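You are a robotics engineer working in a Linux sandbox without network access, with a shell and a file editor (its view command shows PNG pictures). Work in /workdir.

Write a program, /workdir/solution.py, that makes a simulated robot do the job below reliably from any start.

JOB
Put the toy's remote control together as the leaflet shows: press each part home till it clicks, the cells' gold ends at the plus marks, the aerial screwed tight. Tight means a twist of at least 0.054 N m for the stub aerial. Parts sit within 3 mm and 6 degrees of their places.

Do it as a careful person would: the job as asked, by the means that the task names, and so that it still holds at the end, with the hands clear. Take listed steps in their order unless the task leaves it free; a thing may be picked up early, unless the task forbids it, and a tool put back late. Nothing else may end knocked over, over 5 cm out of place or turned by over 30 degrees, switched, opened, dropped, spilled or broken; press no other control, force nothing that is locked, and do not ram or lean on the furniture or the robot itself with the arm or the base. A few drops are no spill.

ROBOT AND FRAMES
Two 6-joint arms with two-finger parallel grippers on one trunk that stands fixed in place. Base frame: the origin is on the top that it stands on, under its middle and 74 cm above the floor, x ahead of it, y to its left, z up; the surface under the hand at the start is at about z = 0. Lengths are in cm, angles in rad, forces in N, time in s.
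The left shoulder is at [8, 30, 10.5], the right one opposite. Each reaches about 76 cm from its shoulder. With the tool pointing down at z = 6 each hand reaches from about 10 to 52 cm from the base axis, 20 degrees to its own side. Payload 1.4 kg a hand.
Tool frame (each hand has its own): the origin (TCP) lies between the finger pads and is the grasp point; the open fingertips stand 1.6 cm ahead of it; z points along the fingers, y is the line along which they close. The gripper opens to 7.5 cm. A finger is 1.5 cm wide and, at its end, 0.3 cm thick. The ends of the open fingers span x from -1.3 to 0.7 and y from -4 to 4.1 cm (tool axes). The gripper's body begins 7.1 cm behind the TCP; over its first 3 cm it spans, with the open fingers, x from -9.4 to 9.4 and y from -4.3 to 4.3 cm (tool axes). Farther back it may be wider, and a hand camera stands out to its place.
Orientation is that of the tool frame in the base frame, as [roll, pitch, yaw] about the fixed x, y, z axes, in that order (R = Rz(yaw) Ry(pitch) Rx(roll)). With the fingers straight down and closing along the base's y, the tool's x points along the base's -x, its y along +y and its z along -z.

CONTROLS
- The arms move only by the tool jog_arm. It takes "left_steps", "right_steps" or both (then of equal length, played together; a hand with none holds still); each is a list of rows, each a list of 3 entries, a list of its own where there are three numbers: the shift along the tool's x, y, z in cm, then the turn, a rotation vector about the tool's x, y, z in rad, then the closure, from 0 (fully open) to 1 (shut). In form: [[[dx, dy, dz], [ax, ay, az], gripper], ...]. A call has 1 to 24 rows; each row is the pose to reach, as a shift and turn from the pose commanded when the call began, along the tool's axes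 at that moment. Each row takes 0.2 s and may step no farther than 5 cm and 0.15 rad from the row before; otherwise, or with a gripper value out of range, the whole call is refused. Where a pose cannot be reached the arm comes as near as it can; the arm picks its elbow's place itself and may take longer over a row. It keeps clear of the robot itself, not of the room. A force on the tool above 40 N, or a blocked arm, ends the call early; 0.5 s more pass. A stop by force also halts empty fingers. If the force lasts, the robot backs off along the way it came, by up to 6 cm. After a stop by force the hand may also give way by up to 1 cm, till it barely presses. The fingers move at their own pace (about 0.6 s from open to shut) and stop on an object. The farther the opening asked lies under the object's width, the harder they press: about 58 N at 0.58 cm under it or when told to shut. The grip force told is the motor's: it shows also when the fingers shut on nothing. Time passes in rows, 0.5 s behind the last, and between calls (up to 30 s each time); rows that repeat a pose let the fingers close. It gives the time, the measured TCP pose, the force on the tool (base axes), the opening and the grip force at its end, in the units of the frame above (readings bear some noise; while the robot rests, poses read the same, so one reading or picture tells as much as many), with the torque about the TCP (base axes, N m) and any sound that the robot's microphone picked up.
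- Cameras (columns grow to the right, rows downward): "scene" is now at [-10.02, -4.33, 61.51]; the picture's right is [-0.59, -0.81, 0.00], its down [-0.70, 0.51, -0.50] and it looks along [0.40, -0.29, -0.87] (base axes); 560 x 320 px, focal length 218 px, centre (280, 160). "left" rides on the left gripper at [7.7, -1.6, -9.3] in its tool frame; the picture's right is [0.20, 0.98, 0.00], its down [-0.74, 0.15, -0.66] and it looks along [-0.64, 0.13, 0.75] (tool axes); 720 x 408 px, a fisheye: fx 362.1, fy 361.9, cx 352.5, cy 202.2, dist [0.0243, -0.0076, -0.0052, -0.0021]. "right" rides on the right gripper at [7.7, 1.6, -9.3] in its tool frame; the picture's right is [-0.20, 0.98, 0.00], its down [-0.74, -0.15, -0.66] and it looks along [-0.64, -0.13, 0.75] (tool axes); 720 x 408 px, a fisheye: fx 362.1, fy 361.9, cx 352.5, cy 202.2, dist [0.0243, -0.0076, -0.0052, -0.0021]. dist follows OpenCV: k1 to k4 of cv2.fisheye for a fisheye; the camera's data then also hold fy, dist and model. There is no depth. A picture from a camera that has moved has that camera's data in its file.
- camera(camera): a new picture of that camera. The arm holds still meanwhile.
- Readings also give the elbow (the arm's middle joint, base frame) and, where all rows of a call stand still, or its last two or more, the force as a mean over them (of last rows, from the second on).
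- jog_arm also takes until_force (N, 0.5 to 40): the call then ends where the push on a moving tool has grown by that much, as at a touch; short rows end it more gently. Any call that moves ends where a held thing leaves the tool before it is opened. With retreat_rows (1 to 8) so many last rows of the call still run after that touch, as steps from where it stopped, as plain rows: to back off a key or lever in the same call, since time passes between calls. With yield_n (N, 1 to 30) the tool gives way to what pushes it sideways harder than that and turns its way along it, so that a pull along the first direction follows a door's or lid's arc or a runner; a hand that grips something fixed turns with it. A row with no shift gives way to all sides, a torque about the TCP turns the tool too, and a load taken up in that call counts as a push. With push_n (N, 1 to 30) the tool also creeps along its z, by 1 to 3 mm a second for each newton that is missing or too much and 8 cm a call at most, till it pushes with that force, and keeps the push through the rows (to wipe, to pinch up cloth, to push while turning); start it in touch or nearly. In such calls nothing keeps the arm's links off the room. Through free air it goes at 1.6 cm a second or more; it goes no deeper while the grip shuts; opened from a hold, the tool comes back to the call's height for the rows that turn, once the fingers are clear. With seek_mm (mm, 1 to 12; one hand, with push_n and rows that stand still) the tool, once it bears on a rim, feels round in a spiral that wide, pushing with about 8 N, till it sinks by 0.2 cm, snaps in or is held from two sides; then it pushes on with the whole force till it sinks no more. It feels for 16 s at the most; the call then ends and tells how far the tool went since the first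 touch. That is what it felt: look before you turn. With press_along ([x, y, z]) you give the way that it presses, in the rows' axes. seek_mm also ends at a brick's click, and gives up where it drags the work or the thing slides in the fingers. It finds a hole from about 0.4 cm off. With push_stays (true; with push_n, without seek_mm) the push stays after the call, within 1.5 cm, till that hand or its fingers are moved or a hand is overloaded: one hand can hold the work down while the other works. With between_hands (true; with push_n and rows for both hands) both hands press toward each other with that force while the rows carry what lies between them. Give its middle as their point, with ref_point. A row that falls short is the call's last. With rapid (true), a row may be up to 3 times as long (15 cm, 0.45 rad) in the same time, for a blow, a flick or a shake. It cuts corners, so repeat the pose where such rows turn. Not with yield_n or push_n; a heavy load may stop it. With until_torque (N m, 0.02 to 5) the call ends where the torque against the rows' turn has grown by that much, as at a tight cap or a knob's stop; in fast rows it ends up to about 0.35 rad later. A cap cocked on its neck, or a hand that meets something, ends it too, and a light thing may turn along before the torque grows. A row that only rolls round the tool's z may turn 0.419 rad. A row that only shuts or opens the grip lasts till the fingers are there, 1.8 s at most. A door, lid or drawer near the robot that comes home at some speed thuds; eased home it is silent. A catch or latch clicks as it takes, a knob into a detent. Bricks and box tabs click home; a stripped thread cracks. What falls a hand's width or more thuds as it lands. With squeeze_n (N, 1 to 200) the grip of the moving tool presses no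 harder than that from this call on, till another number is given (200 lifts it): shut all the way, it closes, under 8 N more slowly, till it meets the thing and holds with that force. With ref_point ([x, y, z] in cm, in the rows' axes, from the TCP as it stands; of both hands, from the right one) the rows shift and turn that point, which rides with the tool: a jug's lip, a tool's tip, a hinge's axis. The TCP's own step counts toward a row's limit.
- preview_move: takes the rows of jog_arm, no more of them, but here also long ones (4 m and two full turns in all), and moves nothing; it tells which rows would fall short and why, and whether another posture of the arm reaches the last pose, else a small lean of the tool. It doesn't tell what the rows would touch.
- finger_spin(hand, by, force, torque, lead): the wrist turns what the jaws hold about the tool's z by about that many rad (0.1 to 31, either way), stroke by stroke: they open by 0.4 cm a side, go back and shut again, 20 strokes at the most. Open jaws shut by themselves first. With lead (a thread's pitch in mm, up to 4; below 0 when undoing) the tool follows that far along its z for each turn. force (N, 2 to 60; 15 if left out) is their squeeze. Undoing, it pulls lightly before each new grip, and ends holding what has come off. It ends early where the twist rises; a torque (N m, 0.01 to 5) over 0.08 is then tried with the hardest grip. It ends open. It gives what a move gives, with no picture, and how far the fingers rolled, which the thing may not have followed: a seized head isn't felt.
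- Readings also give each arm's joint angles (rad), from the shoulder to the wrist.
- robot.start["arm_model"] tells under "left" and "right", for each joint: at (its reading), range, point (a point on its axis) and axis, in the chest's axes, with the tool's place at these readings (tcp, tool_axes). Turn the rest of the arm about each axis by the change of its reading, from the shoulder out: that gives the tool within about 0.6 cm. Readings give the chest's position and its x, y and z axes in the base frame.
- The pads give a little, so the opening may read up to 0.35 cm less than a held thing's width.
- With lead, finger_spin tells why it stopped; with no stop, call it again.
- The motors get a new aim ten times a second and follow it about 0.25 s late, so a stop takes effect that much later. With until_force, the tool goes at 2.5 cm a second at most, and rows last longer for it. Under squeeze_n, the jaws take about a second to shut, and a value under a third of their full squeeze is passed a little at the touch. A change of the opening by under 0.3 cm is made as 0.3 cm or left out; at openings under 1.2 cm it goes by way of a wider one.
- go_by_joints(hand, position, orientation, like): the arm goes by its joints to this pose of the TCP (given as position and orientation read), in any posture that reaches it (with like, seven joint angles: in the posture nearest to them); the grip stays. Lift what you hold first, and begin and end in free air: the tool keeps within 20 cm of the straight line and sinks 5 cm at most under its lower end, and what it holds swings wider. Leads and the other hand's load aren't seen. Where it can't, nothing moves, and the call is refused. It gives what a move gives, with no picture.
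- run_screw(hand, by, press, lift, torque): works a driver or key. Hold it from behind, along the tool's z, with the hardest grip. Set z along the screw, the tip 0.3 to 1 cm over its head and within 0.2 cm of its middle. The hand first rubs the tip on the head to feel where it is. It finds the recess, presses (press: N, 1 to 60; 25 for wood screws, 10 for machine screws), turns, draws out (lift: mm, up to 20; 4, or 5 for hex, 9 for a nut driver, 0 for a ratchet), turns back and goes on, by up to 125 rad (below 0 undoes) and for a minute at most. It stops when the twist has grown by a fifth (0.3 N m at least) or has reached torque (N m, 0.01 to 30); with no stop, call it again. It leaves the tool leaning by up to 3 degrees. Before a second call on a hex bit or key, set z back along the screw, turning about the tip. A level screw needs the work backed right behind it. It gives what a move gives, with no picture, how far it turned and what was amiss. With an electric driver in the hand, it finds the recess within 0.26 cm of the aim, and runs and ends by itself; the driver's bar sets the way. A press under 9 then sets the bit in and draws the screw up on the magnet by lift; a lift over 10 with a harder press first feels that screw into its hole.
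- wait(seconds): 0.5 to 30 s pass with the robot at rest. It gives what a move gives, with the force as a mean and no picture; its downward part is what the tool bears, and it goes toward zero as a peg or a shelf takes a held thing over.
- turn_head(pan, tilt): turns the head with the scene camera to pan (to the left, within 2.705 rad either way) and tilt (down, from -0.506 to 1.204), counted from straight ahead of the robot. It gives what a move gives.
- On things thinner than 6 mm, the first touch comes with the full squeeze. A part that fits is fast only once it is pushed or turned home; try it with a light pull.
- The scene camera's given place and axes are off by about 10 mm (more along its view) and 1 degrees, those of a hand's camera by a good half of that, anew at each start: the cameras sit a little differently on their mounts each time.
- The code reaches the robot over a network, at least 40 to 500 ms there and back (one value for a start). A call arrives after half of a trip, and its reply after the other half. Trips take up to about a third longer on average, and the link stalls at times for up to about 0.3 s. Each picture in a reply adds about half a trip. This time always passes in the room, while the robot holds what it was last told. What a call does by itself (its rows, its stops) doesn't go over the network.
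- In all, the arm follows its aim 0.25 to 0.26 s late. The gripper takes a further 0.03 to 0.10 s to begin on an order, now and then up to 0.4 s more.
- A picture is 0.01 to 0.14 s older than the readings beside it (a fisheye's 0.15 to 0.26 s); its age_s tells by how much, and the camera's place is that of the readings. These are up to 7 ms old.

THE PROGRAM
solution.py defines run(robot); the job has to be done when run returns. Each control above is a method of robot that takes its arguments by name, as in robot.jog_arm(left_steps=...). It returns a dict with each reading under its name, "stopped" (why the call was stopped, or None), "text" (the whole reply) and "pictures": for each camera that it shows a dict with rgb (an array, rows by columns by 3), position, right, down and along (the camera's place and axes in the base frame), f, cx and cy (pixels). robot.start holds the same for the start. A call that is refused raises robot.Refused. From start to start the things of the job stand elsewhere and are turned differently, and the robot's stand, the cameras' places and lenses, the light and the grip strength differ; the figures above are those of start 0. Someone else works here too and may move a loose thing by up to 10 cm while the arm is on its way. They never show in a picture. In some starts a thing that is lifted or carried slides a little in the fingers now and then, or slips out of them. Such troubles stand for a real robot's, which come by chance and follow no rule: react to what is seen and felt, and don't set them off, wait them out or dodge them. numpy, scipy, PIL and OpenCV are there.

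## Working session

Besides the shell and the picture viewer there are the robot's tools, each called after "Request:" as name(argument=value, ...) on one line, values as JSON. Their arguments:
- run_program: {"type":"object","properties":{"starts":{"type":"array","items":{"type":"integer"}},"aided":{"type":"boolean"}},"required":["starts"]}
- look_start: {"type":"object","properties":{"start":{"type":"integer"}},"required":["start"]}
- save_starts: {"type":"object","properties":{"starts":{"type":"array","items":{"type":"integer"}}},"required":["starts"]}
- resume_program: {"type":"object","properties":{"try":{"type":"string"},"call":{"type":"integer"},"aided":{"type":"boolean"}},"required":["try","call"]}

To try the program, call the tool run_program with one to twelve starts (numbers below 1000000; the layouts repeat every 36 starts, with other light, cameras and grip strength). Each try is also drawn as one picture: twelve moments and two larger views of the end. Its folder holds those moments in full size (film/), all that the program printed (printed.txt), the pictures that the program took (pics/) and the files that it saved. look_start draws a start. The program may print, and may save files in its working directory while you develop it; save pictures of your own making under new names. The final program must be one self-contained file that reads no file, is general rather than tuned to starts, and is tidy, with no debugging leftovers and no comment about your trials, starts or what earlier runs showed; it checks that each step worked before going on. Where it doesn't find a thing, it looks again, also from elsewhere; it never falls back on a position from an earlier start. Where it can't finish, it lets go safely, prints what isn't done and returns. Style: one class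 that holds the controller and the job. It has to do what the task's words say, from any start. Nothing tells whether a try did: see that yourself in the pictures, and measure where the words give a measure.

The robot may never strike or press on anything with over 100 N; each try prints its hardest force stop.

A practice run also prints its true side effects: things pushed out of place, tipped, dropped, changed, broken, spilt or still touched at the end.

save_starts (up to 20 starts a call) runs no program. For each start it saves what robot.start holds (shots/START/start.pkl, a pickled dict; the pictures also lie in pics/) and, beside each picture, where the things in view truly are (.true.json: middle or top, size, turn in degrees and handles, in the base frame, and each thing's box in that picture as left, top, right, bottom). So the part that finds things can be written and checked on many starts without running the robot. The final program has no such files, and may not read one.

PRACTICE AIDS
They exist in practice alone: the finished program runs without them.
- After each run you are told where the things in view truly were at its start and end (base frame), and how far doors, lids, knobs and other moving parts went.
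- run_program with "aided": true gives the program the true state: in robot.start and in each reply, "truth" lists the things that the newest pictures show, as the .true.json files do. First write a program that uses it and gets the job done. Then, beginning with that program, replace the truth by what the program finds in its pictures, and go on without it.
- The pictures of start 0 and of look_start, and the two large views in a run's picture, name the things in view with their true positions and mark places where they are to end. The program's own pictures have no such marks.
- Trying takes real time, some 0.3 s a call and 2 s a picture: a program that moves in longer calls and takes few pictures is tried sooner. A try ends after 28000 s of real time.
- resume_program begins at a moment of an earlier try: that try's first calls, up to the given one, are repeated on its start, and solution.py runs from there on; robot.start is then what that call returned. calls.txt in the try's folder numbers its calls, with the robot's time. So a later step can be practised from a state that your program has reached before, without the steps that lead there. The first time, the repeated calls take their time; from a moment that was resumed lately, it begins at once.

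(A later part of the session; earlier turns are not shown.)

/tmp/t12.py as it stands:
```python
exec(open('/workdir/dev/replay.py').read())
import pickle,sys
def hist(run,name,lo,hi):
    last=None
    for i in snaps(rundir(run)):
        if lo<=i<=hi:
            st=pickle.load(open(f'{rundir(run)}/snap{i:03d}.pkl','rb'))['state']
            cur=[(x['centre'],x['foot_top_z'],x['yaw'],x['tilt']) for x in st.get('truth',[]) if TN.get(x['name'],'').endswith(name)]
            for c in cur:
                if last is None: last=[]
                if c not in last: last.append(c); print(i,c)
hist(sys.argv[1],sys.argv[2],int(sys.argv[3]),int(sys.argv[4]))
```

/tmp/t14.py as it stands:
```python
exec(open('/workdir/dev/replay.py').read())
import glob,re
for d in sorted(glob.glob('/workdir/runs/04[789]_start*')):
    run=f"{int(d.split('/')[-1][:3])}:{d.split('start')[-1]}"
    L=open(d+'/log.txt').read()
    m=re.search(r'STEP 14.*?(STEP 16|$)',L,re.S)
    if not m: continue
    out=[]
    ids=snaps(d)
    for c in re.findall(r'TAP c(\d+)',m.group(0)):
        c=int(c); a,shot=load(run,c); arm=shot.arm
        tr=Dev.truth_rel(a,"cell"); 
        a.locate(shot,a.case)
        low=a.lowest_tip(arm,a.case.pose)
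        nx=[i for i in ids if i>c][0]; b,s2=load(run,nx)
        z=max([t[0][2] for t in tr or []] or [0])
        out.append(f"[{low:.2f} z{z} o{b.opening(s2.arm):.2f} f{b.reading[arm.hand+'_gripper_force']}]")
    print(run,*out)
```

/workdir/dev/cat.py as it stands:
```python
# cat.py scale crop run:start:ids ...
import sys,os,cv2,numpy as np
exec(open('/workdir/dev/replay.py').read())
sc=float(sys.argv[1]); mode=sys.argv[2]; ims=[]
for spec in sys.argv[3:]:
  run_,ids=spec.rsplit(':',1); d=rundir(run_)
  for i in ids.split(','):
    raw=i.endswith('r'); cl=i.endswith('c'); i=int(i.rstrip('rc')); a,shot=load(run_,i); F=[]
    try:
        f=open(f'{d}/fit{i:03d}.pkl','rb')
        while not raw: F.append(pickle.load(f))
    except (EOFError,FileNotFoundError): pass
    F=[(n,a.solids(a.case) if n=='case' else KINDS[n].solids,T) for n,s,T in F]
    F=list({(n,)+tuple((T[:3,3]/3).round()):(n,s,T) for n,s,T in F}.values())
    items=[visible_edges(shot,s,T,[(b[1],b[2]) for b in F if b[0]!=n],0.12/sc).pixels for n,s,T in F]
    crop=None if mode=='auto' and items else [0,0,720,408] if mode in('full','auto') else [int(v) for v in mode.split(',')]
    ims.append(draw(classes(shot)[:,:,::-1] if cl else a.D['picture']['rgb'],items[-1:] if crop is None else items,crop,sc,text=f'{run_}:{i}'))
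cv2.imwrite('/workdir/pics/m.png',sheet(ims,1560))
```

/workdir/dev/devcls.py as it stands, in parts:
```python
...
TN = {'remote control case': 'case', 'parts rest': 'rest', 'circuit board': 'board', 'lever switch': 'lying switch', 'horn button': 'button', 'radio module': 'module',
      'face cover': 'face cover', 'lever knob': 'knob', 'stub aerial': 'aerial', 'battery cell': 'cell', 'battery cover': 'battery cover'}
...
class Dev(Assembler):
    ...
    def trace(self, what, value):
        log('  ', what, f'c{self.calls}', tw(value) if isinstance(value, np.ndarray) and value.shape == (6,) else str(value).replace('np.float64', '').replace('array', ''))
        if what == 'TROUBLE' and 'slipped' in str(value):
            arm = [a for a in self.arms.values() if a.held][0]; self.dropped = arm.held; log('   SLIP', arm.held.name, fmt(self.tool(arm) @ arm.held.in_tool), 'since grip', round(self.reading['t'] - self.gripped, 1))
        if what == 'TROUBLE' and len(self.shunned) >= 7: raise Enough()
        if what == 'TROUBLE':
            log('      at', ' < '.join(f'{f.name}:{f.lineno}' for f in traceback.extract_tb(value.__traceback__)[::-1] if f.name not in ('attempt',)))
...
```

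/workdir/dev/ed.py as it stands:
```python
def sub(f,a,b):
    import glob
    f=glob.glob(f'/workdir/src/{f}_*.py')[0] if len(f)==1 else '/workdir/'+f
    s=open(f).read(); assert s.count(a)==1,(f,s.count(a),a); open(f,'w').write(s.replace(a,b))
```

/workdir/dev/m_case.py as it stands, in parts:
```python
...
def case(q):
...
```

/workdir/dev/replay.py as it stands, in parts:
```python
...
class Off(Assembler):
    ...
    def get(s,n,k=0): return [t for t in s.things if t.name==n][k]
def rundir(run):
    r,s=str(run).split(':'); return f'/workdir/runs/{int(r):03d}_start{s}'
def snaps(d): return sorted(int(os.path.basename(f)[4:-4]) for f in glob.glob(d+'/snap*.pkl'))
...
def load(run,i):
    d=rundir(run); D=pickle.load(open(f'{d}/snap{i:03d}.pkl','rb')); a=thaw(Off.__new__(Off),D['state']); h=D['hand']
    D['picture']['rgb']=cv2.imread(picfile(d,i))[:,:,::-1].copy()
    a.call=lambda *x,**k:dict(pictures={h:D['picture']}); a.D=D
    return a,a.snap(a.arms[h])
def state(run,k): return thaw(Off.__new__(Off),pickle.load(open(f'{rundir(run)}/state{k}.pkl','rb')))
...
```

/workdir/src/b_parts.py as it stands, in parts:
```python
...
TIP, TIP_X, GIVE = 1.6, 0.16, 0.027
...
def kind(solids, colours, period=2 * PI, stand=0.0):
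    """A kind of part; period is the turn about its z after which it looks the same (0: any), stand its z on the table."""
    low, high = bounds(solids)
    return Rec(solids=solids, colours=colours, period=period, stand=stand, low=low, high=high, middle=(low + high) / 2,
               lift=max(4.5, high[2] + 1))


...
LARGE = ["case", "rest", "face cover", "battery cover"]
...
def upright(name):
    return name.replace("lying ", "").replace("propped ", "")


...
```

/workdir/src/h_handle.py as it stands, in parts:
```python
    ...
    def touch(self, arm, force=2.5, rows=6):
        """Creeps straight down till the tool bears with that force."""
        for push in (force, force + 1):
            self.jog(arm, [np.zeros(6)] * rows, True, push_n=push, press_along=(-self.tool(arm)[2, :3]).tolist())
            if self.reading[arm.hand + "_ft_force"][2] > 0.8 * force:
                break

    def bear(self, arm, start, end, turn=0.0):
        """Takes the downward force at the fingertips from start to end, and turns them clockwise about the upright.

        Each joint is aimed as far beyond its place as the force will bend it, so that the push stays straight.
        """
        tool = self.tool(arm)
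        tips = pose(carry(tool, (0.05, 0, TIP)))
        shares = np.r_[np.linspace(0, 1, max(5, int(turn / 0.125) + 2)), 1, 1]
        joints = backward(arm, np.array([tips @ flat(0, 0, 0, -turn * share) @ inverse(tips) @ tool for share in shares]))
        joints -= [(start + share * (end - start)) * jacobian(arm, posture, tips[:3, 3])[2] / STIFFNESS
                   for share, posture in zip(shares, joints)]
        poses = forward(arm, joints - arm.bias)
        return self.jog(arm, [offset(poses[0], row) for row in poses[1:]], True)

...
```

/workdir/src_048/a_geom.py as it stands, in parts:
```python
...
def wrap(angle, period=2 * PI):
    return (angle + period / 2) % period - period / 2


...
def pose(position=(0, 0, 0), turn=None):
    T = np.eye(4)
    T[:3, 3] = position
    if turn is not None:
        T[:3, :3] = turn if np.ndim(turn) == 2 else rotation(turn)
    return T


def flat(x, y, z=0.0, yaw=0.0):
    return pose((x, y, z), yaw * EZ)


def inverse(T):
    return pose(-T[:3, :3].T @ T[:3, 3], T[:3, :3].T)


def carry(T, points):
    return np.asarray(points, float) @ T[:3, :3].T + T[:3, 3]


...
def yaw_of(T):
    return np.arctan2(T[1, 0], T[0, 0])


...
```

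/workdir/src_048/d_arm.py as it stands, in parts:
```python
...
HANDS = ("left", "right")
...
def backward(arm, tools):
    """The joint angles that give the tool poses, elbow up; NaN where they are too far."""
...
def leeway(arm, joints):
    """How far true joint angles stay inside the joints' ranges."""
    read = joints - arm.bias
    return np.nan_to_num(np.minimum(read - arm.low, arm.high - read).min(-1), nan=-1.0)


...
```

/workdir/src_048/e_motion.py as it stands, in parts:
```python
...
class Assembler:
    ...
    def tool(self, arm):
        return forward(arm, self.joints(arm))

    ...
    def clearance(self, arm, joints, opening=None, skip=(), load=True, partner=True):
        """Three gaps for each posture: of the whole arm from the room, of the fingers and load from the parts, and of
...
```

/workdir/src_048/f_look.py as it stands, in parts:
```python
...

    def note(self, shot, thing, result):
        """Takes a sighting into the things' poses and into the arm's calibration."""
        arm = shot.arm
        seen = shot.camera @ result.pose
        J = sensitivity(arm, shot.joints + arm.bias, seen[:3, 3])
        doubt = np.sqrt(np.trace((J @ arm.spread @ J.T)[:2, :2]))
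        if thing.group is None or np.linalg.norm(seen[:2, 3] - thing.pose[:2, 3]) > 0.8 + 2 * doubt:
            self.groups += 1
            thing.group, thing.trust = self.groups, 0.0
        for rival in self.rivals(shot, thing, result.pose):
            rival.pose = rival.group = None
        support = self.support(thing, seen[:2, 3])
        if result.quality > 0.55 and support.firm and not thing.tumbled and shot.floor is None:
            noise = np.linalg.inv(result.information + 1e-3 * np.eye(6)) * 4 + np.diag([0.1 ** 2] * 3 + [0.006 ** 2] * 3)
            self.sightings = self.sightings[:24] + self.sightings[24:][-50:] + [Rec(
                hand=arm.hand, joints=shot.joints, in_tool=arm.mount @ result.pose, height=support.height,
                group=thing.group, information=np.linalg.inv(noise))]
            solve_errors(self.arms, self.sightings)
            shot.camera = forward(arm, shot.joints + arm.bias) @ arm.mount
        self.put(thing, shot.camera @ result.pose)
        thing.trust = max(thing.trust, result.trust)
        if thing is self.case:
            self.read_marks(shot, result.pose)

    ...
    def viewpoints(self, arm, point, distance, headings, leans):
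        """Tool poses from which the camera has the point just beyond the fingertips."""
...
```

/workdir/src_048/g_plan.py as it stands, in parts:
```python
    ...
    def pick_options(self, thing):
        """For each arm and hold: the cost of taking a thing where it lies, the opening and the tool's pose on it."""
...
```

```bash
cd /workdir; export OMP_NUM_THREADS=1; cat dev/replay.py; sed -i 's/tr=Dev.truth_rel(a,"cell");/tr=truth_rel(a,"cell");/' /tmp/t14.py; cat >> dev/replay.py <<'E'
def truth_rel(self, name):
    c = [t for t in self.truth if t['name'] == 'remote control case']
    if not c: return None
    C = inverse(flat(*c[0]['centre'][:2], 0, np.radians(c[0]['yaw'])))
    out = [(carry(C, t['centre']).round(2).tolist(), t['foot_top_z'], round(float(wrap(t['yaw'] - c[0]['yaw'], 360))), t['tilt']) for t in self.truth if TN.get(t['name'], '').endswith(upright(name))]
    return [o for o in out if np.linalg.norm(o[0][:2]) < 8]
E
python /tmp/t14.py | cut -c1-170
```

```text
exec(open('/workdir/dev/lib.py').read())
for _f in [''.join(open(f).read() for f in sorted(glob.glob('/workdir/src/[e-y]_*.py')))]: exec(compile(_f,'cls','exec'))
exec(open('/workdir/dev/devcls.py').read().replace("open('log.txt', 'w')","sys.stdout").split('class Dev')[0])
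class Off(Assembler):
    def trace(s,*a): pass
    def get(s,n,k=0): return [t for t in s.things if t.name==n][k]
def rundir(run):
    r,s=str(run).split(':'); return f'/workdir/runs/{int(r):03d}_start{s}'
def snaps(d): return sorted(int(os.path.basename(f)[4:-4]) for f in glob.glob(d+'/snap*.pkl'))
def picfile(d,i):
    P=sorted((int(os.path.basename(f).split('_')[0]),f) for f in glob.glob(d+'/pics/*.png') if 'scene' not in f); S=snaps(d)
    return P[S.index(i)-len(S)][1]
def load(run,i):
    d=rundir(run); D=pickle.load(open(f'{d}/snap{i:03d}.pkl','rb')); a=thaw(Off.__new__(Off),D['state']); h=D['hand']
    D['picture']['rgb']=cv2.imread(picfile(d,i))[:,:,::-1].copy()
    a.call=lambda *x,**k:dict(pictures={h:D['picture']}); a.D=D
    return a,a.snap(a.arms[h])
def state(run,k): return thaw(Off.__new__(Off),pickle.load(open(f'{rundir(run)}/state{k}.pkl','rb')))
def layout(s):
    f='/workdir/dev/layouts.json'
    if os.path.exists(f): return json.load(open(f))[s%36]
    seen={}
    for c in ['scene','right','left']:
        for t in json.load(open(f'/workdir/shots/{s%36}/pics/000_{c}.true.json'))['things']: seen[(t['name'],tuple(t['centre']))]=t
    return list(seen.values())
def world(s):
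    st=pickle.load(open(f'/workdir/shots/{s}/start.pkl','rb')); a=Off(Rec(start=st)); a.call=lambda *x,**k:dict(pictures=st['pictures'])
    for arm in a.arms.values(): arm.caution=0
    for t in sorted(layout(s),key=lambda t:'rest' not in t['name']):
        th=[k for k in a.things if k.name==TN.get(t['name']) and k.pose is None]
        if th: th=th[0]; th.pose=flat(*t['centre'][:2],t['centre'][2] if th.name=='cell' else a.support(th,t['centre'][:2]).height,np.radians(t['yaw'])); th.truth=t; th.trust=1.3
    a.things=[t for t in a.things if t.pose is not None]
    a.shots=a.photograph_room()[:1]; a.calibrate_head(a.shots); a.map_room(a.shots)
    return a
47:132 [1.31 z1.9 o1.65 f0.0] [1.48 z1.9 o1.63 f0.0]
47:133 [1.42 z1.9 o1.76 f0.1] [1.48 z1.8 o1.66 f0.1]
47:135 [1.43 z1.8 o1.62 f0.1] [1.51 z1.8 o1.74 f0.0]
47:136 [1.33 z1.8 o1.74 f0.0] [1.40 z1.8 o1.74 f0.0]
47:138 [1.22 z1.9 o1.77 f0.1] [1.28 z1.9 o1.66 f0.0]
47:139 [1.15 z1.8 o1.77 f0.1] [1.39 z1.9 o1.64 f0.1]
47:140 [1.41 z1.9 o1.68 f0.1] [1.37 z1.9 o1.65 f0.0]
47:143 [1.33 z1.9 o1.68 f0.0] [1.39 z1.9 o1.76 f0.1]
48:144 [1.69 z1.9 o1.66 f0.1] [1.21 z1.8 o1.65 f0.0]
48:145 [1.12 z1.9 o1.65 f0.0] [1.43 z1.9 o1.75 f0.0]
48:146 [1.36 z1.9 o1.78 f0.0] [1.38 z1.8 o1.74 f0.0]
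48:147 [1.41 z1.9 o1.66 f0.1] [1.46 z1.8 o1.76 f0.1]
48:148 [1.53 z1.9 o1.77 f0.1] [1.15 z1.9 o1.67 f0.0]
48:149 [1.46 z1.9 o1.64 f0.0] [1.43 z1.8 o1.66 f0.1]
48:150 [1.60 z1.9 o1.74 f0.1] [1.53 z1.8 o1.74 f0.1]
48:151 [1.57 z1.8 o1.76 f0.0] [1.41 z1.9 o1.66 f0.1]
48:152 [1.48 z1.9 o1.67 f0.0] [1.23 z1.8 o1.67 f0.1]
48:153 [1.52 z1.9 o1.65 f0.0] [1.31 z1.9 o1.75 f0.0]
48:154 [1.44 z1.9 o1.76 f0.0] [1.36 z1.9 o1.76 f0.0]
48:155 [1.50 z1.9 o1.76 f0.0] [1.43 z1.9 o1.76 f0.0]
49:156 [1.29 z1.8 o1.68 f0.1] [1.28 z1.9 o1.68 f0.2]
49:157 [1.38 z1.8 o1.74 f0.0] [1.52 z1.9 o1.66 f0.0]
49:158 [1.21 z1.8 o1.66 f0.0] [1.30 z1.9 o1.66 f0.1]
49:159 [1.57 z1.9 o1.74 f0.1] [1.45 z1.9 o1.65 f0.1]
49:160 [1.20 z1.8 o1.77 f0.1] [1.21 z1.8 o1.76 f0.0]
49:161 [1.25 z1.8 o1.66 f0.0] [1.33 z1.9 o1.76 f0.0]
49:162 [2.46 z3.0 o1.28 f49.8] [1.41 z1.9 o1.76 f0.0] [1.40 z1.8 o1.76 f0.1]
49:163 [1.30 z1.9 o1.68 f0.1] [1.37 z1.8 o1.65 f0.1]
49:164 [1.33 z1.9 o1.66 f0.0] [1.04 z1.8 o1.55 f0.1]
49:165 [1.45 z1.9 o1.65 f0.1]
49:167 [1.32 z1.8 o1.66 f0.0] [1.35 z1.9 o1.73 f0.0]
```

```bash
cd /workdir; export OMP_NUM_THREADS=1; awk '/STEP 15/,0' runs/049_start165/log.txt | grep -E "cell|floor|touch" | cut -c1-125 | sed -n 8,34p; S=$(ls runs/049_start165/snap*.pkl | sed 's/.*snap//; s/.pkl//' | sort -n | awk '$1>888 && $1<925' | head -6 | tr '\n' ',' | sed 's/,$//'); python dev/cat.py 0.7 full 49:165:$S
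```

```text
 loc 874 l cell q0.85 s0.83 n184 [23.75, 32.02, 0.58, -0.22, 3.2, 17.8] e0.1 0.0s
   TROUBLE c883 the cell has slipped out
   SLIP cell [28.98, 5.6, 5.62, 0.08, 0.01, 55.14] since grip 4.0
 loc 891 l cell q0.83 s0.69 n133 [27.54, 11.77, 0.65, -0.02, 1.25, 60.01] e0.4 3.0s
   plan c891 ('cell', 'left', (1.3541294629925007), (0.0), None)
 loc 894 l cell q0.87 s0.83 n159 [27.84, 12.54, 0.86, 0.04, 0.56, 59.89] e0.5 0.2s
 loc 897 l cell q0.86 s0.81 n173 [28.03, 12.53, 0.9, 0.17, -0.07, 60.38] e0.6 0.2s
   touch c902 15.94 -9.96 1.57 179.76 -0.52 -28.96 F -3.6 -0.4 4.6 o 3.01
   floor c902 1.3142946730252287
   TROUBLE c902 the fingers met something beside the cell
 loc 910 l cell q0.86 s0.67 n111 [28.89, 11.9, 0.89, 0.0, 0.29, 60.78] e1.1 1.4s
   plan c910 ('cell', 'right', (0.8040058527409044), (0.0), None)
 loc 914 r cell q0.90 s0.68 n169 [27.57, 11.82, 0.89, -0.07, 0.33, 47.67] e0.3 0.2s
 loc 917 r cell q0.56 s0.67 n118 [27.74, 11.71, 1.07, 0.21, -0.75, 47.45] e0.3 0.2s
   touch c922 15.26 -9.65 1.8 -179.97 12.72 138.2 F -2.1 -2.4 3.8 o 2.88
   floor c922 1.1695391728536695
   TROUBLE c922 the fingers met something beside the cell
 loc 929 l cell q0.87 s0.70 n112 [28.89, 11.99, 0.86, -0.01, 0.65, 60.44] e1.1 1.4s
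   plan c929 ('cell', 'right', (1.6503516065595316), (0.000569387743161227), None)
 loc 933 r cell q0.87 s0.70 n165 [27.65, 11.73, 0.98, 0.03, -0.02, 47.52] e0.3 0.2s
 loc 938 r cell q0.65 s0.67 n136 [27.9, 11.65, 1.2, 0.01, -0.47, 47.03] e0.4 0.3s
   touch c943 15.36 -9.64 1.82 -179.82 12.7 137.87 F -1.9 -0.8 4.0 o 2.88
   floor c943 1.1453178319629824
   TROUBLE c943 the fingers met something beside the cell
 loc 952 l cell q0.84 s0.68 n114 [28.81, 11.8, 0.81, 0.02, 0.37, 60.55] e1.0 1.3s
   plan c952 ('cell', 'right', (2.246590195842959), (0.0011309754890070013), None)
 loc 956 r cell q0.88 s0.66 n165 [27.57, 11.84, 0.95, -0.04, -0.33, 47.94] e0.3 0.2s
```

View /workdir/pics/m.png

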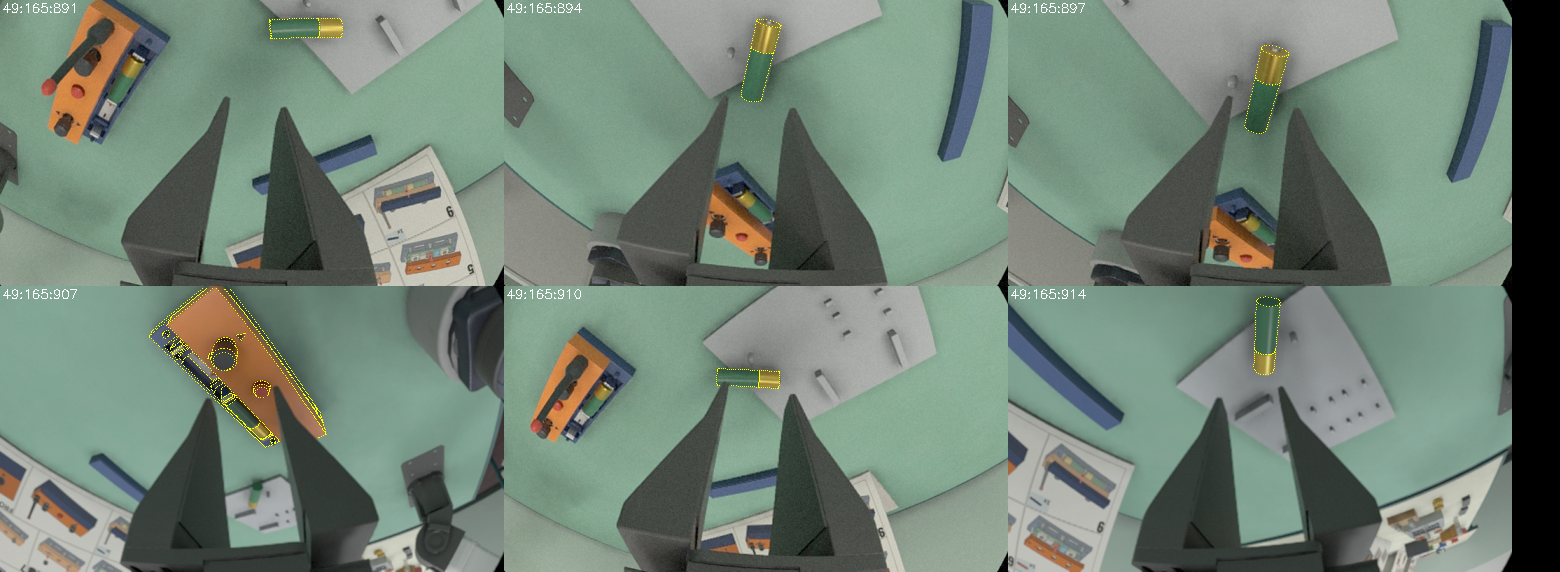

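```bash
cd /workdir; export OMP_NUM_THREADS=1; sed -n 160,207p src/d_arm.py; cat > /tmp/t15.py <<'E'
exec(open('/workdir/dev/replay.py').read())
run=sys.argv[1]; d=rundir(run); last=None
for i in snaps(d):
    st=pickle.load(open(f'{d}/snap{i:03d}.pkl','rb'))['state']
    b=np.degrees([st['arms'][h].bias for h in HANDS])
    if last is None or abs(b-last).max()>1.2: print(i,len(st['sightings']),b[0].round(1),b[1].round(1)); last=b
E
python /tmp/t15.py 49:165
```

```text
    tips = pose(carry(tool, TIP * EZ))
    axis = unit(np.cross(tips[:3, 3] - arm.points[0], EZ))
    tools = np.array([tips @ pose(turn=lean * axis) @ inverse(tips) @ tool for lean in np.arange(0, 0.45, 0.05)])
    return tools[np.argmax(leeway(arm, backward(arm, tools)) > 0.02)]


def paced(poses, stride):
    """Rows along a dense path that keep within a row's limits and begin and end gently."""
    steps = np.array([offset(a, b) for a, b in zip(poses, poses[1:])])
    effort = np.maximum(np.linalg.norm(steps[:, :3], axis=1) / stride, np.linalg.norm(steps[:, 3:], axis=1) / 0.13)
    total = np.r_[0, np.cumsum(effort + 1e-9)]
    count = int(np.ceil(total[-1] + min(total[-1], 1.5)))
    pace = np.minimum(1, (np.minimum(np.arange(count), np.arange(count)[::-1]) + 1) / 2.5)
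    rows = []
    for along in np.cumsum(pace) / pace.sum() * total[-1]:
        k = min(np.searchsorted(total, along) - 1, len(steps) - 1)
        rows.append(nudge(poses[k], steps[k] * (along - total[k]) / (total[k + 1] - total[k])))
    return rows


def solve_errors(arms, sightings):
    """Fits both arms' errors and their spread to the sightings of parts that lie flat."""
    groups = sorted({s.group for s in sightings})
    size, blocks = 18 + 3 * len(groups), {hand: slice(9 * k, 9 * k + 9) for k, hand in enumerate(HANDS)}
    lying = {}
    for _ in range(3):
        H, pull = 1e-3 * np.eye(size), np.zeros(size)
        for hand, block in blocks.items():
            H[block, block] = np.linalg.inv(arms[hand].prior)
            pull[block] = H[block, block] @ np.r_[arms[hand].bias, arms[hand].shift]
        for s in reversed(sightings):
            joints = s.joints + arms[s.hand].bias
            seen = forward(arms[s.hand], joints) @ s.in_tool
            rest = lying.setdefault(s.group, flat(*seen[:2, 3], s.height, yaw_of(seen)))
            miss = offset(rest, seen)
            J = np.zeros((6, size))
            J[:, blocks[s.hand]] = np.kron(np.eye(2), rest[:3, :3].T) @ sensitivity(arms[s.hand], joints, seen[:3, 3])
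            J[[0, 1, 5], 18 + 3 * groups.index(s.group) + np.arange(3)] = -1
            weight = s.information / (1 + miss @ s.information @ miss / 30)
            H += J.T @ weight @ J
            pull += J.T @ weight @ miss
        spread = np.linalg.inv(H)
        step = -spread @ pull
        for hand, block in blocks.items():
            correct(arms[hand], step[block])
            arms[hand].spread = spread[block, block]
        for group, (x, y, yaw) in zip(groups, step[18:].reshape(-1, 3)):
            lying[group] = lying[group] @ flat(x, y, 0, yaw)
12 0 [0. 0. 0. 0. 0. 0.] [0. 0. 0. 0. 0. 0.]
14 3 [0. 0. 0. 0. 0. 0.] [ 0.   0.2 -0.1 -1.6  0.  -0. ]
17 6 [-0.1 -0.1 -0.   0.1  0.7 -1.3] [ 0.1  0.1 -0.1 -1.4  0.2  0.7]
44 31 [ 0.4  1.2  0.5 -1.1  1.3 -0.7] [ 0.6  0.  -0.1 -1.5  0.2  0.8]
83 53 [ 0.1  1.2 -0.7  0.1  1.5 -1. ] [ 0.4  0.3 -0.1 -1.7 -0.3  0.7]
698 75 [-0.2  1.2 -0.3 -0.   1.  -1.5] [-0.2  1.  -0.6 -1.7 -0.5 -0.6]
846 75 [ 1.5  0.5  0.2  0.1  1.3 -3.5] [-1.2  1.1  0.  -2.4 -0.6 -0.6]
849 75 [ 2.   0.7 -0.1  0.   1.3 -5.1] [-1.1  1.2  0.  -2.5 -0.5  0.2]
853 75 [ 2.6  0.8 -0.6  0.1  1.4 -7.4] [-0.9  1.  -0.2 -2.  -0.5  0.6]
856 75 [ 3.2  0.8 -0.6 -0.2  1.6 -9.9] [-0.6  0.9 -0.6 -1.5 -0.5  0.6]
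997 75 [ 3.3  1.4 -0.5 -0.6  1.5 -7.5] [-0.5  0.2  0.1 -1.7 -0.1  0.5]
1007 75 [ 3.1  1.4 -0.1 -0.8  1.4 -5.5] [-0.8  0.2  0.2 -1.8 -0.1  0.6]
1013 75 [ 2.5  1.4  0.  -0.8  1.3 -3.4] [-0.7  0.1  0.4 -2.  -0.1  0.1]
```

```bash
cd /workdir; export OMP_NUM_THREADS=1; python - <<'E'
exec(open('dev/ed.py').read())
sub('f','''        doubt = np.sqrt(np.trace((J @ arm.spread @ J.T)[:2, :2]))
        if thing.group is None or np.linalg.norm(seen[:2, 3] - thing.pose[:2, 3]) > 0.8 + 2 * doubt:
            self.groups += 1
''','''        if thing.group is None or self.has_moved(thing, seen, np.diag(J @ arm.spread @ J.T)):
            self.groups += 1
''')
sub('f','''    def note(self, shot, thing, result):''','''    def has_moved(self, thing, seen, variances):
        turn = wrap(yaw_of(seen) - yaw_of(thing.pose), thing.kind.period) if thing.name in LARGE else 0
        shift = np.linalg.norm(seen[:2, 3] - thing.pose[:2, 3])
        return shift > 0.8 + 2 * np.sqrt(variances[:2].sum()) or abs(turn) > 0.03 + 3 * np.sqrt(variances[5])

    def note(self, shot, thing, result):''')
sub('f','''and not thing.tumbled and shot.floor is None:''','''and not thing.tumbled and shot.floor is None and arm.held is None:''')
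sub('f','''self.sightings[:24] + self.sightings[24:][-50:]''','''self.sightings[:48] + self.sightings[48:][-40:]''')
sub('h','''        """Creeps straight down till the tool bears with that force."""
''','''        """Creeps straight down till the tool bears with that force."""
        self.case.group = None
''')
sub('h','''        tool = self.tool(arm)
        tips = pose(carry(tool, (0.05, 0, TIP)))
        shares''','''        self.case.group, tool = None, self.tool(arm)
        tips = pose(carry(tool, (0.05, 0, TIP)))
        shares''')
E
grep -n "knob" runs/049_start166/log.txt | cut -c1-130 | head -40; python /tmp/t12.py 49:166 knob 0 980 | head -20; python - <<'E'
import json
print([(t['name'],t['centre']) for t in json.load(open('/workdir/dev/layouts.json'))[22] if 'knob' in t['name']])
E
```

```text
32: loc 39 r knob q0.87 s0.45 n43 [39.37, -32.61, -0.06, -0.25, -0.06, 40.94] e0.2 0.4s
41: loc 43 r knob q0.90 s0.50 n54 [39.28, -32.89, -0.08, -0.37, -0.08, 40.5] e0.2 0.1s
43: loc 43 r knob q0.73 s0.60 n50 [10.67, -35.99, -0.09, -0.17, -0.12, -25.52] e0.2 0.2s
51: loc 45 r knob q0.90 s0.52 n56 [39.19, -32.8, -0.05, -0.21, 0.27, 77.09] e0.1 0.1s
62: loc 50 r knob q0.85 s0.49 n45 [39.38, -32.71, -0.07, -0.1, 0.14, 76.24] e0.2 0.2s
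79: loc 56 r knob q0.88 s0.54 n57 [39.25, -32.73, -0.08, -0.24, 0.39, 111.01] e0.1 0.1s
106: loc 68 r knob q0.75 s0.30 n38 [39.17, -32.78, -0.07, -0.09, 0.1, 59.34] e0.1 0.2s
112: loc 70 r knob q0.90 s0.54 n58 [39.33, -32.65, -0.11, -0.35, 0.04, 59.22] e0.1 0.2s
135: loc 80 r knob q0.90 s0.49 n62 [39.55, -32.8, -0.12, -0.27, -0.03, 61.95] e0.4 0.2s
152: loc 88 r knob q0.70 s0.41 n36 [39.2, -32.79, -0.03, -0.06, -0.07, 59.08] e0.1 0.2s
174: loc 102 r knob q0.89 s0.48 n55 [39.34, -32.77, -0.1, -0.19, 0.06, 100.64] e0.2 0.2s
177: loc 104 r knob q0.82 s0.35 n37 [39.49, -32.66, -0.09, 0.12, -0.09, 49.36] e0.3 0.2s
178: loc 104 r knob q0.75 s0.67 n78 [11.04, -36.12, -0.01, 0.13, -0.57, 8.94] e0.4 0.3s
518:STEP 11 knob CHECKPOINT 572
519: loc 574 r knob q0.94 s0.72 n100 [39.32, -33.08, -0.26, -0.03, -0.63, 10.36] e0.4 0.2s
520:   plan c574 ('knob', 'right', (0.0), (0.0), None)
521: loc 577 r knob q0.91 s0.67 n113 [39.24, -33.03, -0.23, -0.44, -0.38, 17.26] e0.3 0.2s
522: loc 580 r knob q0.93 s0.68 n136 [39.28, -32.83, -0.3, -0.67, -0.35, 25.32] e0.1 0.1s
525: loc 580 r knob q0.92 s0.66 n137 [39.13, -32.83, -0.08, -0.97, 0.11, 56.96] e0.2 0.0s
529: held 595 knob () q0.33 s0.78 n44 d [-0.05, -0.03, 0.01] [-0.0, 0.3, 0.0] open 1.38
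530: held 595 knob (True,) q0.36 s0.75 n47 d [-0.16, -0.04, 0.19] [-0.5, 1.6, 0.1] open 1.38
533: held 597 knob () q0.66 s0.65 n55 d [0.01, -0.02, 0.01] [0.0, 0.6, -0.0] open 1.38
536: held 599 knob () q0.53 s0.42 n49 d [0.01, -0.01, -0.01] [0.0, -0.0, 0.0] open 1.38
537: held 599 knob (True,) q0.42 s0.41 n45 d [-0.05, 0.01, 0.1] [-0.3, 1.5, 0.2] open 1.38
540: held 601 knob () q0.57 s0.37 n53 d [0.01, 0.01, -0.01] [-0.1, -0.3, 0.1] open 1.38
541: held 601 knob (True,) q0.15 s0.51 n31 d [-0.26, -0.16, -0.25] [0.1, -6.5, 0.0] open 1.38
544: held 603 knob () q0.58 s0.49 n51 d [-0.02, 0.0, 0.01] [0.0, 0.2, -0.1] open 1.38
545: held 603 knob (True,) q0.59 s0.48 n54 d [-0.08, 0.01, 0.13] [-0.6, 1.5, 0.0] open 1.38
549: held 606 knob () q0.56 s0.36 n48 d [0.02, 0.01, -0.01] [-0.1, 0.1, 0.0] open 1.38
556: held 609 knob () q0.56 s0.35 n51 d [0.01, -0.0, -0.0] [0.0, -0.1, -0.0] open 1.38
562: held 612 knob () q0.65 s0.20 n55 d [0.02, -0.0, 0.01] [-0.0, 0.9, -0.0] open 1.38
570:DONE knob calls 45 cpu 55 t 1396 [([4.16, 1.16, 3.9], [3.3, 4.5], 41, 0)]
571:STEP 12 knob CHECKPOINT 617
577: loc 627 r knob q0.91 s0.66 n65 [10.81, -36.43, -0.1, -0.27, -0.38, -45.45] e0.6 0.4s
578:   TROUBLE c627 the knob is lost
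596: loc 652 r knob q0.91 s0.68 n73 [10.6, -35.96, -0.13, -0.26, -0.3, 7.04] e0.3 1.5s
603: loc 664 r knob q0.91 s0.65 n71 [10.75, -36.48, -0.09, 0.0, 0.55, 15.65] e0.7 0.4s
604:   TROUBLE c664 the knob is lost
644: loc 733 r knob q0.92 s0.63 n88 [10.89, -36.01, -0.13, -0.64, 0.01, -4.45] e0.2 0.7s
645: loc 735 r knob q0.63 s0.58 n75 [10.51, -35.65, -0.13, 0.53, 0.7, 11.41] e0.3 0.6s
12 ([39.2, -32.7, 0.6], [0.0, 1.2], 53.0, 0)
12 ([10.8, -35.8, 0.6], [0.0, 1.2], -180.0, 0)
595 ([29.3, -6.4, 9.3], [8.6, 9.9], 102.0, 1)
597 ([29.1, -5.7, 6.2], [5.6, 6.9], 102.0, 1)
599 ([28.9, -5.7, 5.2], [4.5, 5.8], 102.0, 1)
601 ([28.7, -5.9, 5.0], [4.4, 5.6], 102.0, 1)
603 ([29.1, -5.7, 5.4], [4.8, 6.0], 102.0, 0)
606 ([29.0, -5.9, 4.7], [4.1, 5.3], 102.0, 0)
612 ([29.2, -5.7, 4.0], [3.4, 4.6], 102.0, 0)
617 ([29.2, -5.7, 3.9], [3.3, 4.5], 102.0, 0)
976 ([23.7, -22.9, 0.6], [0.0, 1.2], 141.0, 180)Traceback (most recent call last):
  File "<stdin>", line 2, in <module>
FileNotFoundError: [Errno 2] No such file or directory: '/workdir/dev/layouts.json'
```

```bash
cd /workdir; export OMP_NUM_THREADS=1; awk '/STEP 12/,0' runs/049_start166/log.txt | grep -E "knob|!!|at " | cut -c1-140 | sed -n 1,36p;  S=$(ls runs/049_start166/snap*.pkl | sed 's/.*snap//; s/.pkl//' | sort -n | awk '$1>617 && $1<630' | head -6 | tr '\n' ',' | sed 's/,$//'); python dev/cat.py 0.7 full 49:166:$S
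```

```text
STEP 12 knob CHECKPOINT 617
 loc 627 r knob q0.91 s0.66 n65 [10.81, -36.43, -0.1, -0.27, -0.38, -45.45] e0.6 0.4s
   TROUBLE c627 the knob is lost
      at find:2055 < bring:2170 < fit_part:2249
 loc 652 r knob q0.91 s0.68 n73 [10.6, -35.96, -0.13, -0.26, -0.3, 7.04] e0.3 1.5s
 loc 664 r knob q0.91 s0.65 n71 [10.75, -36.48, -0.09, 0.0, 0.55, 15.65] e0.7 0.4s
   TROUBLE c664 the knob is lost
      at find:2055 < bring:2170 < fit_part:2249
 loc 733 r knob q0.92 s0.63 n88 [10.89, -36.01, -0.13, -0.64, 0.01, -4.45] e0.2 0.7s
 loc 735 r knob q0.63 s0.58 n75 [10.51, -35.65, -0.13, 0.53, 0.7, 11.41] e0.3 0.6s
 loc 747 r knob q0.71 s0.54 n48 [10.71, -35.86, -0.07, -0.29, 0.24, -3.52] e0.1 0.4s
 loc 757 r knob q0.59 s0.56 n45 [10.73, -35.76, -0.04, 0.3, 0.24, 42.38] e0.1 0.6s
 loc 767 r knob q0.63 s0.53 n37 [10.81, -35.69, -0.04, 0.03, 0.29, -4.82] e0.1 0.7s
 loc 777 r knob q0.87 s0.55 n46 [10.56, -35.89, -0.07, 0.21, 0.2, 82.17] e0.3 0.5s
   TROUBLE c777 the knob is lost
      at find:2055 < bring:2170 < fit_part:2249
 loc 792 r knob q0.72 s0.55 n53 [10.62, -35.89, -0.06, 0.05, 0.31, 25.18] e0.2 0.4s
 loc 800 r knob q0.61 s0.56 n49 [10.75, -35.84, -0.06, -0.24, 0.48, -22.16] e0.1 0.6s
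 loc 812 r knob q0.64 s0.53 n40 [10.84, -35.79, -0.04, -0.14, 0.23, -26.96] e0.0 1.0s
 loc 822 r knob q0.85 s0.55 n42 [10.52, -35.95, -0.06, 0.15, 0.26, 78.37] e0.3 1.0s
 loc 843 r knob q0.93 s0.70 n91 [10.81, -36.08, 0.05, 0.07, -0.84, -3.36] e0.3 0.7s
 loc 854 r knob q0.71 s0.56 n52 [10.66, -35.97, -0.07, -0.28, 0.27, -3.58] e0.2 0.8s
 loc 864 r knob q0.84 s0.56 n38 [10.58, -36.04, -0.07, 0.16, 0.19, 41.29] e0.3 0.9s
 loc 866 r knob q0.62 s0.56 n44 [10.68, -35.83, -0.04, 0.05, 0.34, 2.41] e0.1 0.7s
 loc 901 r knob q0.57 s0.59 n47 [10.6, -36.01, -0.06, -0.1, 0.47, -20.35] e0.3 1.6s
 loc 905 r knob q0.87 s0.61 n64 [10.66, -35.82, -0.11, 0.13, 0.32, -8.32] e0.1 1.0s
   TROUBLE c905 the knob is lost
      at find:2055 < bring:2170 < fit_part:2249
 loc 927 r knob q0.67 s0.56 n23 [15.98, -18.63, 0.01, 0.1, -0.11, -39.2] e17.9 WRONG 1.2s
 loc 929 r knob None 1.0s
 loc 931 r knob None 1.3s
 loc 934 l knob None 1.3s
 loc 937 r knob None 1.2s
 loc 939 r knob None 1.2s
 loc 949 r knob q0.90 s0.57 n62 [10.98, -35.97, -0.07, 0.09, -0.33, -0.63] e0.2 1.2s
 loc 951 r knob q0.67 s0.60 n78 [10.63, -35.67, -0.02, 0.52, 1.05, 5.19] e0.2 0.8s
```

View /workdir/pics/m.png

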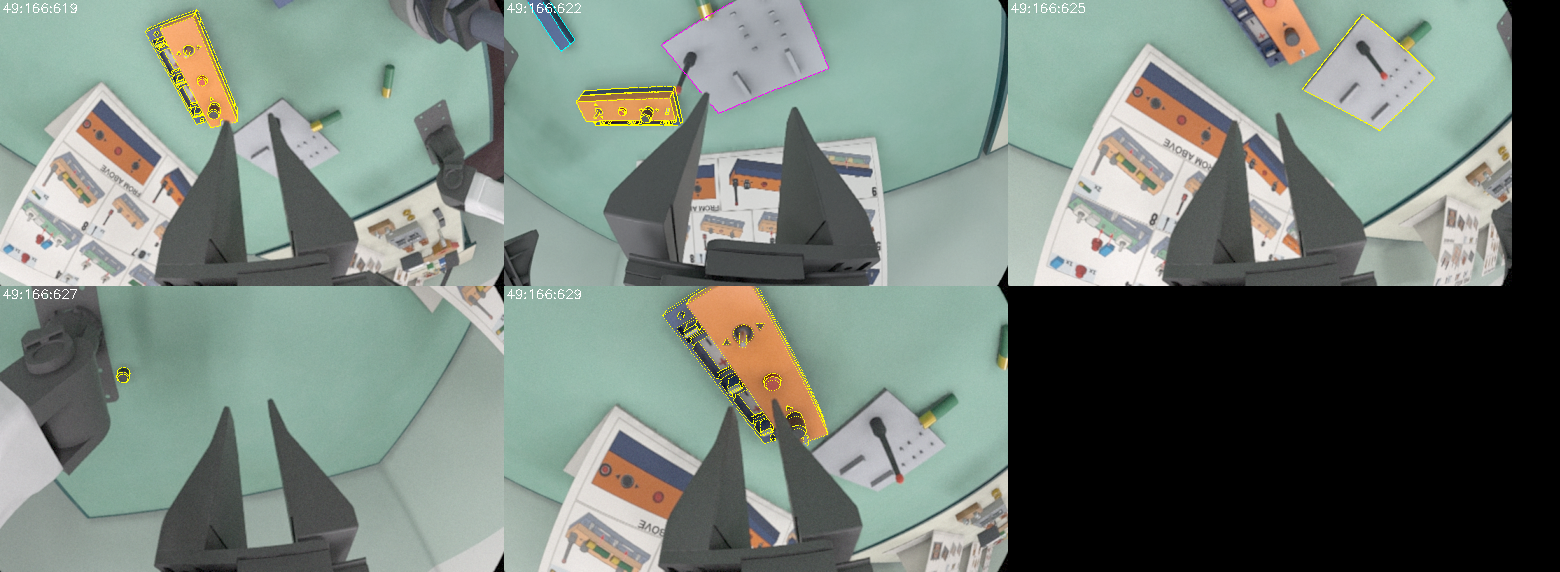

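```bash
cd /workdir; export OMP_NUM_THREADS=1; cat > /tmp/t16.py <<'E'
exec(open('/workdir/dev/replay.py').read())
a=state('49:166',617); arm=a.arms['right']; print(arm.points[0], a.arms['left'].points[0])
k=[t for t in a.things if t.name=='knob' and not t.fast][0]; point=carry(k.pose,(0,0,.5)); print(point)
for distance in (20,28,33):
  for aheads in ((-0.3, -0.1, 0.1, 0.3, 0.5, 0.75),(-0.5,),(-0.7,),(-0.9,)):
    for sides in ((0,-.3,.3),(-.6,.6)):
        options = np.array([(h, side, ahead) for h in np.arange(-1.8, 1.9, 0.45) for side in sides for ahead in aheads])
        poses = a.viewpoints(arm, point, distance, options[:, 0], options[:, 1:])
        joints = backward(arm, poses)
        room, near, fenced = a.clearance(arm, joints, partner=False)
        ok=leeway(arm,joints)>=.05
        print(distance,aheads,sides,len(ok),ok.sum(),(ok&(room>=1.5)).sum(),(ok&(room>=1.5)&(near>=1.5)&(fenced>=2.5)).sum())
p=a.pick_options(k); print(np.sort(p.costs[1])[:8])
E
python /tmp/t16.py; awk '/STEP 12/,0' runs/049_start166/log.txt | grep -E "knob|!!|at |plan|grip|touch" | cut -c1-140 | sed -n 37,50p
```

```text
[  7.38 -30.58   6.34] [ 6.28 30.02  6.84]
[ 11.03 -36.12   0.49]
20 (-0.3, -0.1, 0.1, 0.3, 0.5, 0.75) (0, -0.3, 0.3) 162 84 5 0
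20 (-0.3, -0.1, 0.1, 0.3, 0.5, 0.75) (-0.6, 0.6) 108 53 11 1
20 (-0.5,) (0, -0.3, 0.3) 27 25 21 3
20 (-0.5,) (-0.6, 0.6) 18 12 10 4
20 (-0.7,) (0, -0.3, 0.3) 27 19 19 6
20 (-0.7,) (-0.6, 0.6) 18 7 7 3
20 (-0.9,) (0, -0.3, 0.3) 27 0 0 0
20 (-0.9,) (-0.6, 0.6) 18 0 0 0
28 (-0.3, -0.1, 0.1, 0.3, 0.5, 0.75) (0, -0.3, 0.3) 162 0 0 0
28 (-0.3, -0.1, 0.1, 0.3, 0.5, 0.75) (-0.6, 0.6) 108 0 0 0
28 (-0.5,) (0, -0.3, 0.3) 27 0 0 0
28 (-0.5,) (-0.6, 0.6) 18 0 0 0
28 (-0.7,) (0, -0.3, 0.3) 27 0 0 0
28 (-0.7,) (-0.6, 0.6) 18 0 0 0
28 (-0.9,) (0, -0.3, 0.3) 27 0 0 0
28 (-0.9,) (-0.6, 0.6) 18 0 0 0
33 (-0.3, -0.1, 0.1, 0.3, 0.5, 0.75) (0, -0.3, 0.3) 162 0 0 0
33 (-0.3, -0.1, 0.1, 0.3, 0.5, 0.75) (-0.6, 0.6) 108 0 0 0
33 (-0.5,) (0, -0.3, 0.3) 27 0 0 0
33 (-0.5,) (-0.6, 0.6) 18 0 0 0
33 (-0.7,) (0, -0.3, 0.3) 27 0 0 0
33 (-0.7,) (-0.6, 0.6) 18 0 0 0
33 (-0.9,) (0, -0.3, 0.3) 27 0 0 0
33 (-0.9,) (-0.6, 0.6) 18 0 0 0
[10.3  10.39 11.06 11.56 11.6  13.33   inf   inf]
   plan c951 ('knob', 'right', (14.277446189151707), (0.0), ([20., -4.]))
   !! c953 None ['every row is in reach']
 loc 957 r knob q0.89 s0.65 n123 [10.66, -35.95, 0.22, 0.88, 0.34, 14.91] e0.2 0.2s
 loc 960 r knob q0.94 s0.64 n135 [10.73, -35.99, 0.23, 0.93, 0.66, 6.06] e0.2 0.2s
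   touch c965 -31.29 2.72 0.95 157.74 -32.58 136.34 F 3.2 -0.2 3.4 o 2.37
 loc 960 r knob q0.85 s0.59 n130 [10.76, -36.09, 0.58, 0.9, 0.37, 2.82] e0.3 0.0s
   grip c969 1.36 54.6 [2.7, -0.7, 4.4]
   !! c972 stopped in row 14 (right hand): the held thing left the tool; the commanded pose is now the measured one ['stopped in row 14 (rig
   TROUBLE c972 the knob has slipped out
   SLIP knob [24.69, -21.45, 7.78, 4.52, -17.28, 94.97] since grip 13.4
      at jog:1024 < jog:2428 < play:1034 < go:1108 < travel:1132 < set_down:1713 < fetch:1577 < bring:2174 < fit_part:2249
 loc 978 r knob q0.94 s0.69 n98 [23.93, -22.88, -0.07, -0.32, 0.27, 116.3] e0.2 3.3s
   plan c978 ('knob', 'right', (0.007615653198921152), (0.0), None)
 loc 981 r knob q0.92 s0.66 n111 [23.94, -22.97, -0.14, -0.17, 0.51, 118.01] e0.2 0.2s
```

```bash
cd /workdir; export OMP_NUM_THREADS=1; grep -h -A3 SLIP runs/04[1-9]_*/log.txt | grep -E "SLIP|LANDED" | sed 's/since grip//' | awk '/SLIP/{printf "\n%s", $0; next} {printf "%s", $0}' | sed 's/   SLIP //; s/   LANDED//' | cut -c1-200; cat dev/cat.py | head -30
```

```text
face cover [27.7, -44.64, 5.01, 0.35, -0.85, -112.32]  4.4 [([27.8, -46.8, 0.7], [0.0, 1.4], -125.0, 0)]
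case [28.51, -9.69, 4.74, 0.0, 0.04, 101.96]  2.6 [([28.2, -9.0, 1.7], [0.0, 3.4], 104.0, 0)]
lying switch [15.9, -36.26, 5.61, 0.89, -0.71, -156.54]  6.4 [([15.5, -36.6, 1.0], [0.0, 2.0], -171.0, 90), ([13.2, -44.1, 1.0], [0.0, 2.0], 174.0, 90)]
board [37.69, 23.64, 11.9, 6.91, -11.68, -48.52]  4.1 [([38.6, 31.0, 1.0], [0.0, 2.0], -63.0, 4)]
lying switch [23.67, -21.74, 5.39, -55.25, 1.54, -175.33]  5.3 [([14.9, -23.3, 1.0], [0.0, 2.0], -101.0, 90), ([26.3, -20.5, 1.0], [0.0, 2.0], 63.0, 90)]
aerial [34.92, 13.25, 7.6, -0.29, -3.78, 15.99]  5.6 [([33.8, 12.6, 0.6], [-0.4, 1.5], -41.0, 94)]
switch [30.34, -2.8, 6.33, -0.07, -0.09, 61.87]  5.5 [([29.5, -1.7, 3.6], [2.3, 5.0], 73.0, 0)]
module [18.11, -65.62, 4.09, 2.49, 0.95, 73.11]  1.8 [([18.7, -65.0, 0.5], [0.0, 0.9], 74.0, 0)]
cell [12.93, 9.88, 6.47, -1.09, -7.92, 55.72]  3.2 [([6.8, 14.4, 0.7], [-0.1, 1.5], 58.0, 6)]
cell [36.85, 21.53, 4.73, -0.26, -2.94, -146.42]  1.5 [([36.4, 19.8, 0.7], [-0.3, 1.7], -150.0, 44)]
battery cover [14.03, 6.09, 4.27, -1.12, 1.01, -59.69]  1.8 [([15.1, 5.9, 0.6], [0.0, 1.2], 123.0, 0)]
battery cover [38.6, -1.84, 4.82, 0.05, 0.37, 77.65]  1.6 [([39.6, -2.2, 0.6], [0.0, 1.2], -105.0, 0)]
battery cover [36.04, 10.65, 9.18, 0.01, 16.64, -37.25]  13.0 [([35.5, 16.6, 0.9], [0.0, 1.9], 136.0, 3)]
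face cover [31.28, -32.47, 4.04, -0.11, 1.18, 16.16]  1.3 [([31.5, -32.3, 0.7], [0.0, 1.4], 16.0, 0)]
switch [26.86, -1.62, 3.9, -0.39, -0.35, -149.64]  7.1 [([20.0, -5.9, 2.7], [1.4, 4.1], -150.0, 0), ([27.0, -1.5, 3.2], [1.9, 4.6], -150.0, 0)]
module [25.53, -16.33, 4.19, 0.44, -0.41, 63.02]  1.3 [([25.6, -16.2, 0.5], [0.0, 0.9], 62.0, 0)]
cell [28.98, 5.6, 5.62, 0.08, 0.01, 55.14]  4.0 [([27.8, 12.0, 1.3], [0.3, 2.3], 48.0, 34), ([20.2, -0.1, 1.3], [0.5, 2.2], 91.0, 19)]
switch [24.54, -12.14, 5.67, 0.11, 0.21, -20.6]  5.1 [([29.2, -5.7, 2.7], [1.4, 4.1], -121.0, 0), ([20.5, -10.2, 0.7], [-0.7, 2.2], -169.0, 115)]
propped switch [17.39, 18.22, 3.53, 0.2, -1.96, 149.18]  2.0 [([17.6, 18.1, 1.0], [0.0, 2.0], 149.0, 90)]
knob [24.69, -21.45, 7.78, 4.52, -17.28, 94.97]  13.4 [([23.7, -22.9, 0.6], [0.0, 1.2], 141.0, 180)]
# cat.py scale crop run:start:ids ...
import sys,os,cv2,numpy as np
exec(open('/workdir/dev/replay.py').read())
sc=float(sys.argv[1]); mode=sys.argv[2]; ims=[]
for spec in sys.argv[3:]:
  run_,ids=spec.rsplit(':',1); d=rundir(run_)
  for i in ids.split(','):
    raw=i.endswith('r'); cl=i.endswith('c'); i=int(i.rstrip('rc')); a,shot=load(run_,i); F=[]
    try:
        f=open(f'{d}/fit{i:03d}.pkl','rb')
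        while not raw: F.append(pickle.load(f))
    except (EOFError,FileNotFoundError): pass
    F=[(n,a.solids(a.case) if n=='case' else KINDS[n].solids,T) for n,s,T in F]
    F=list({(n,)+tuple((T[:3,3]/3).round()):(n,s,T) for n,s,T in F}.values())
    items=[visible_edges(shot,s,T,[(b[1],b[2]) for b in F if b[0]!=n],0.12/sc).pixels for n,s,T in F]
    crop=None if mode=='auto' and items else [0,0,720,408] if mode in('full','auto') else [int(v) for v in mode.split(',')]
    ims.append(draw(classes(shot)[:,:,::-1] if cl else a.D['picture']['rgb'],items[-1:] if crop is None else items,crop,sc,text=f'{run_}:{i}'))
cv2.imwrite('/workdir/pics/m.png',sheet(ims,1560))
```

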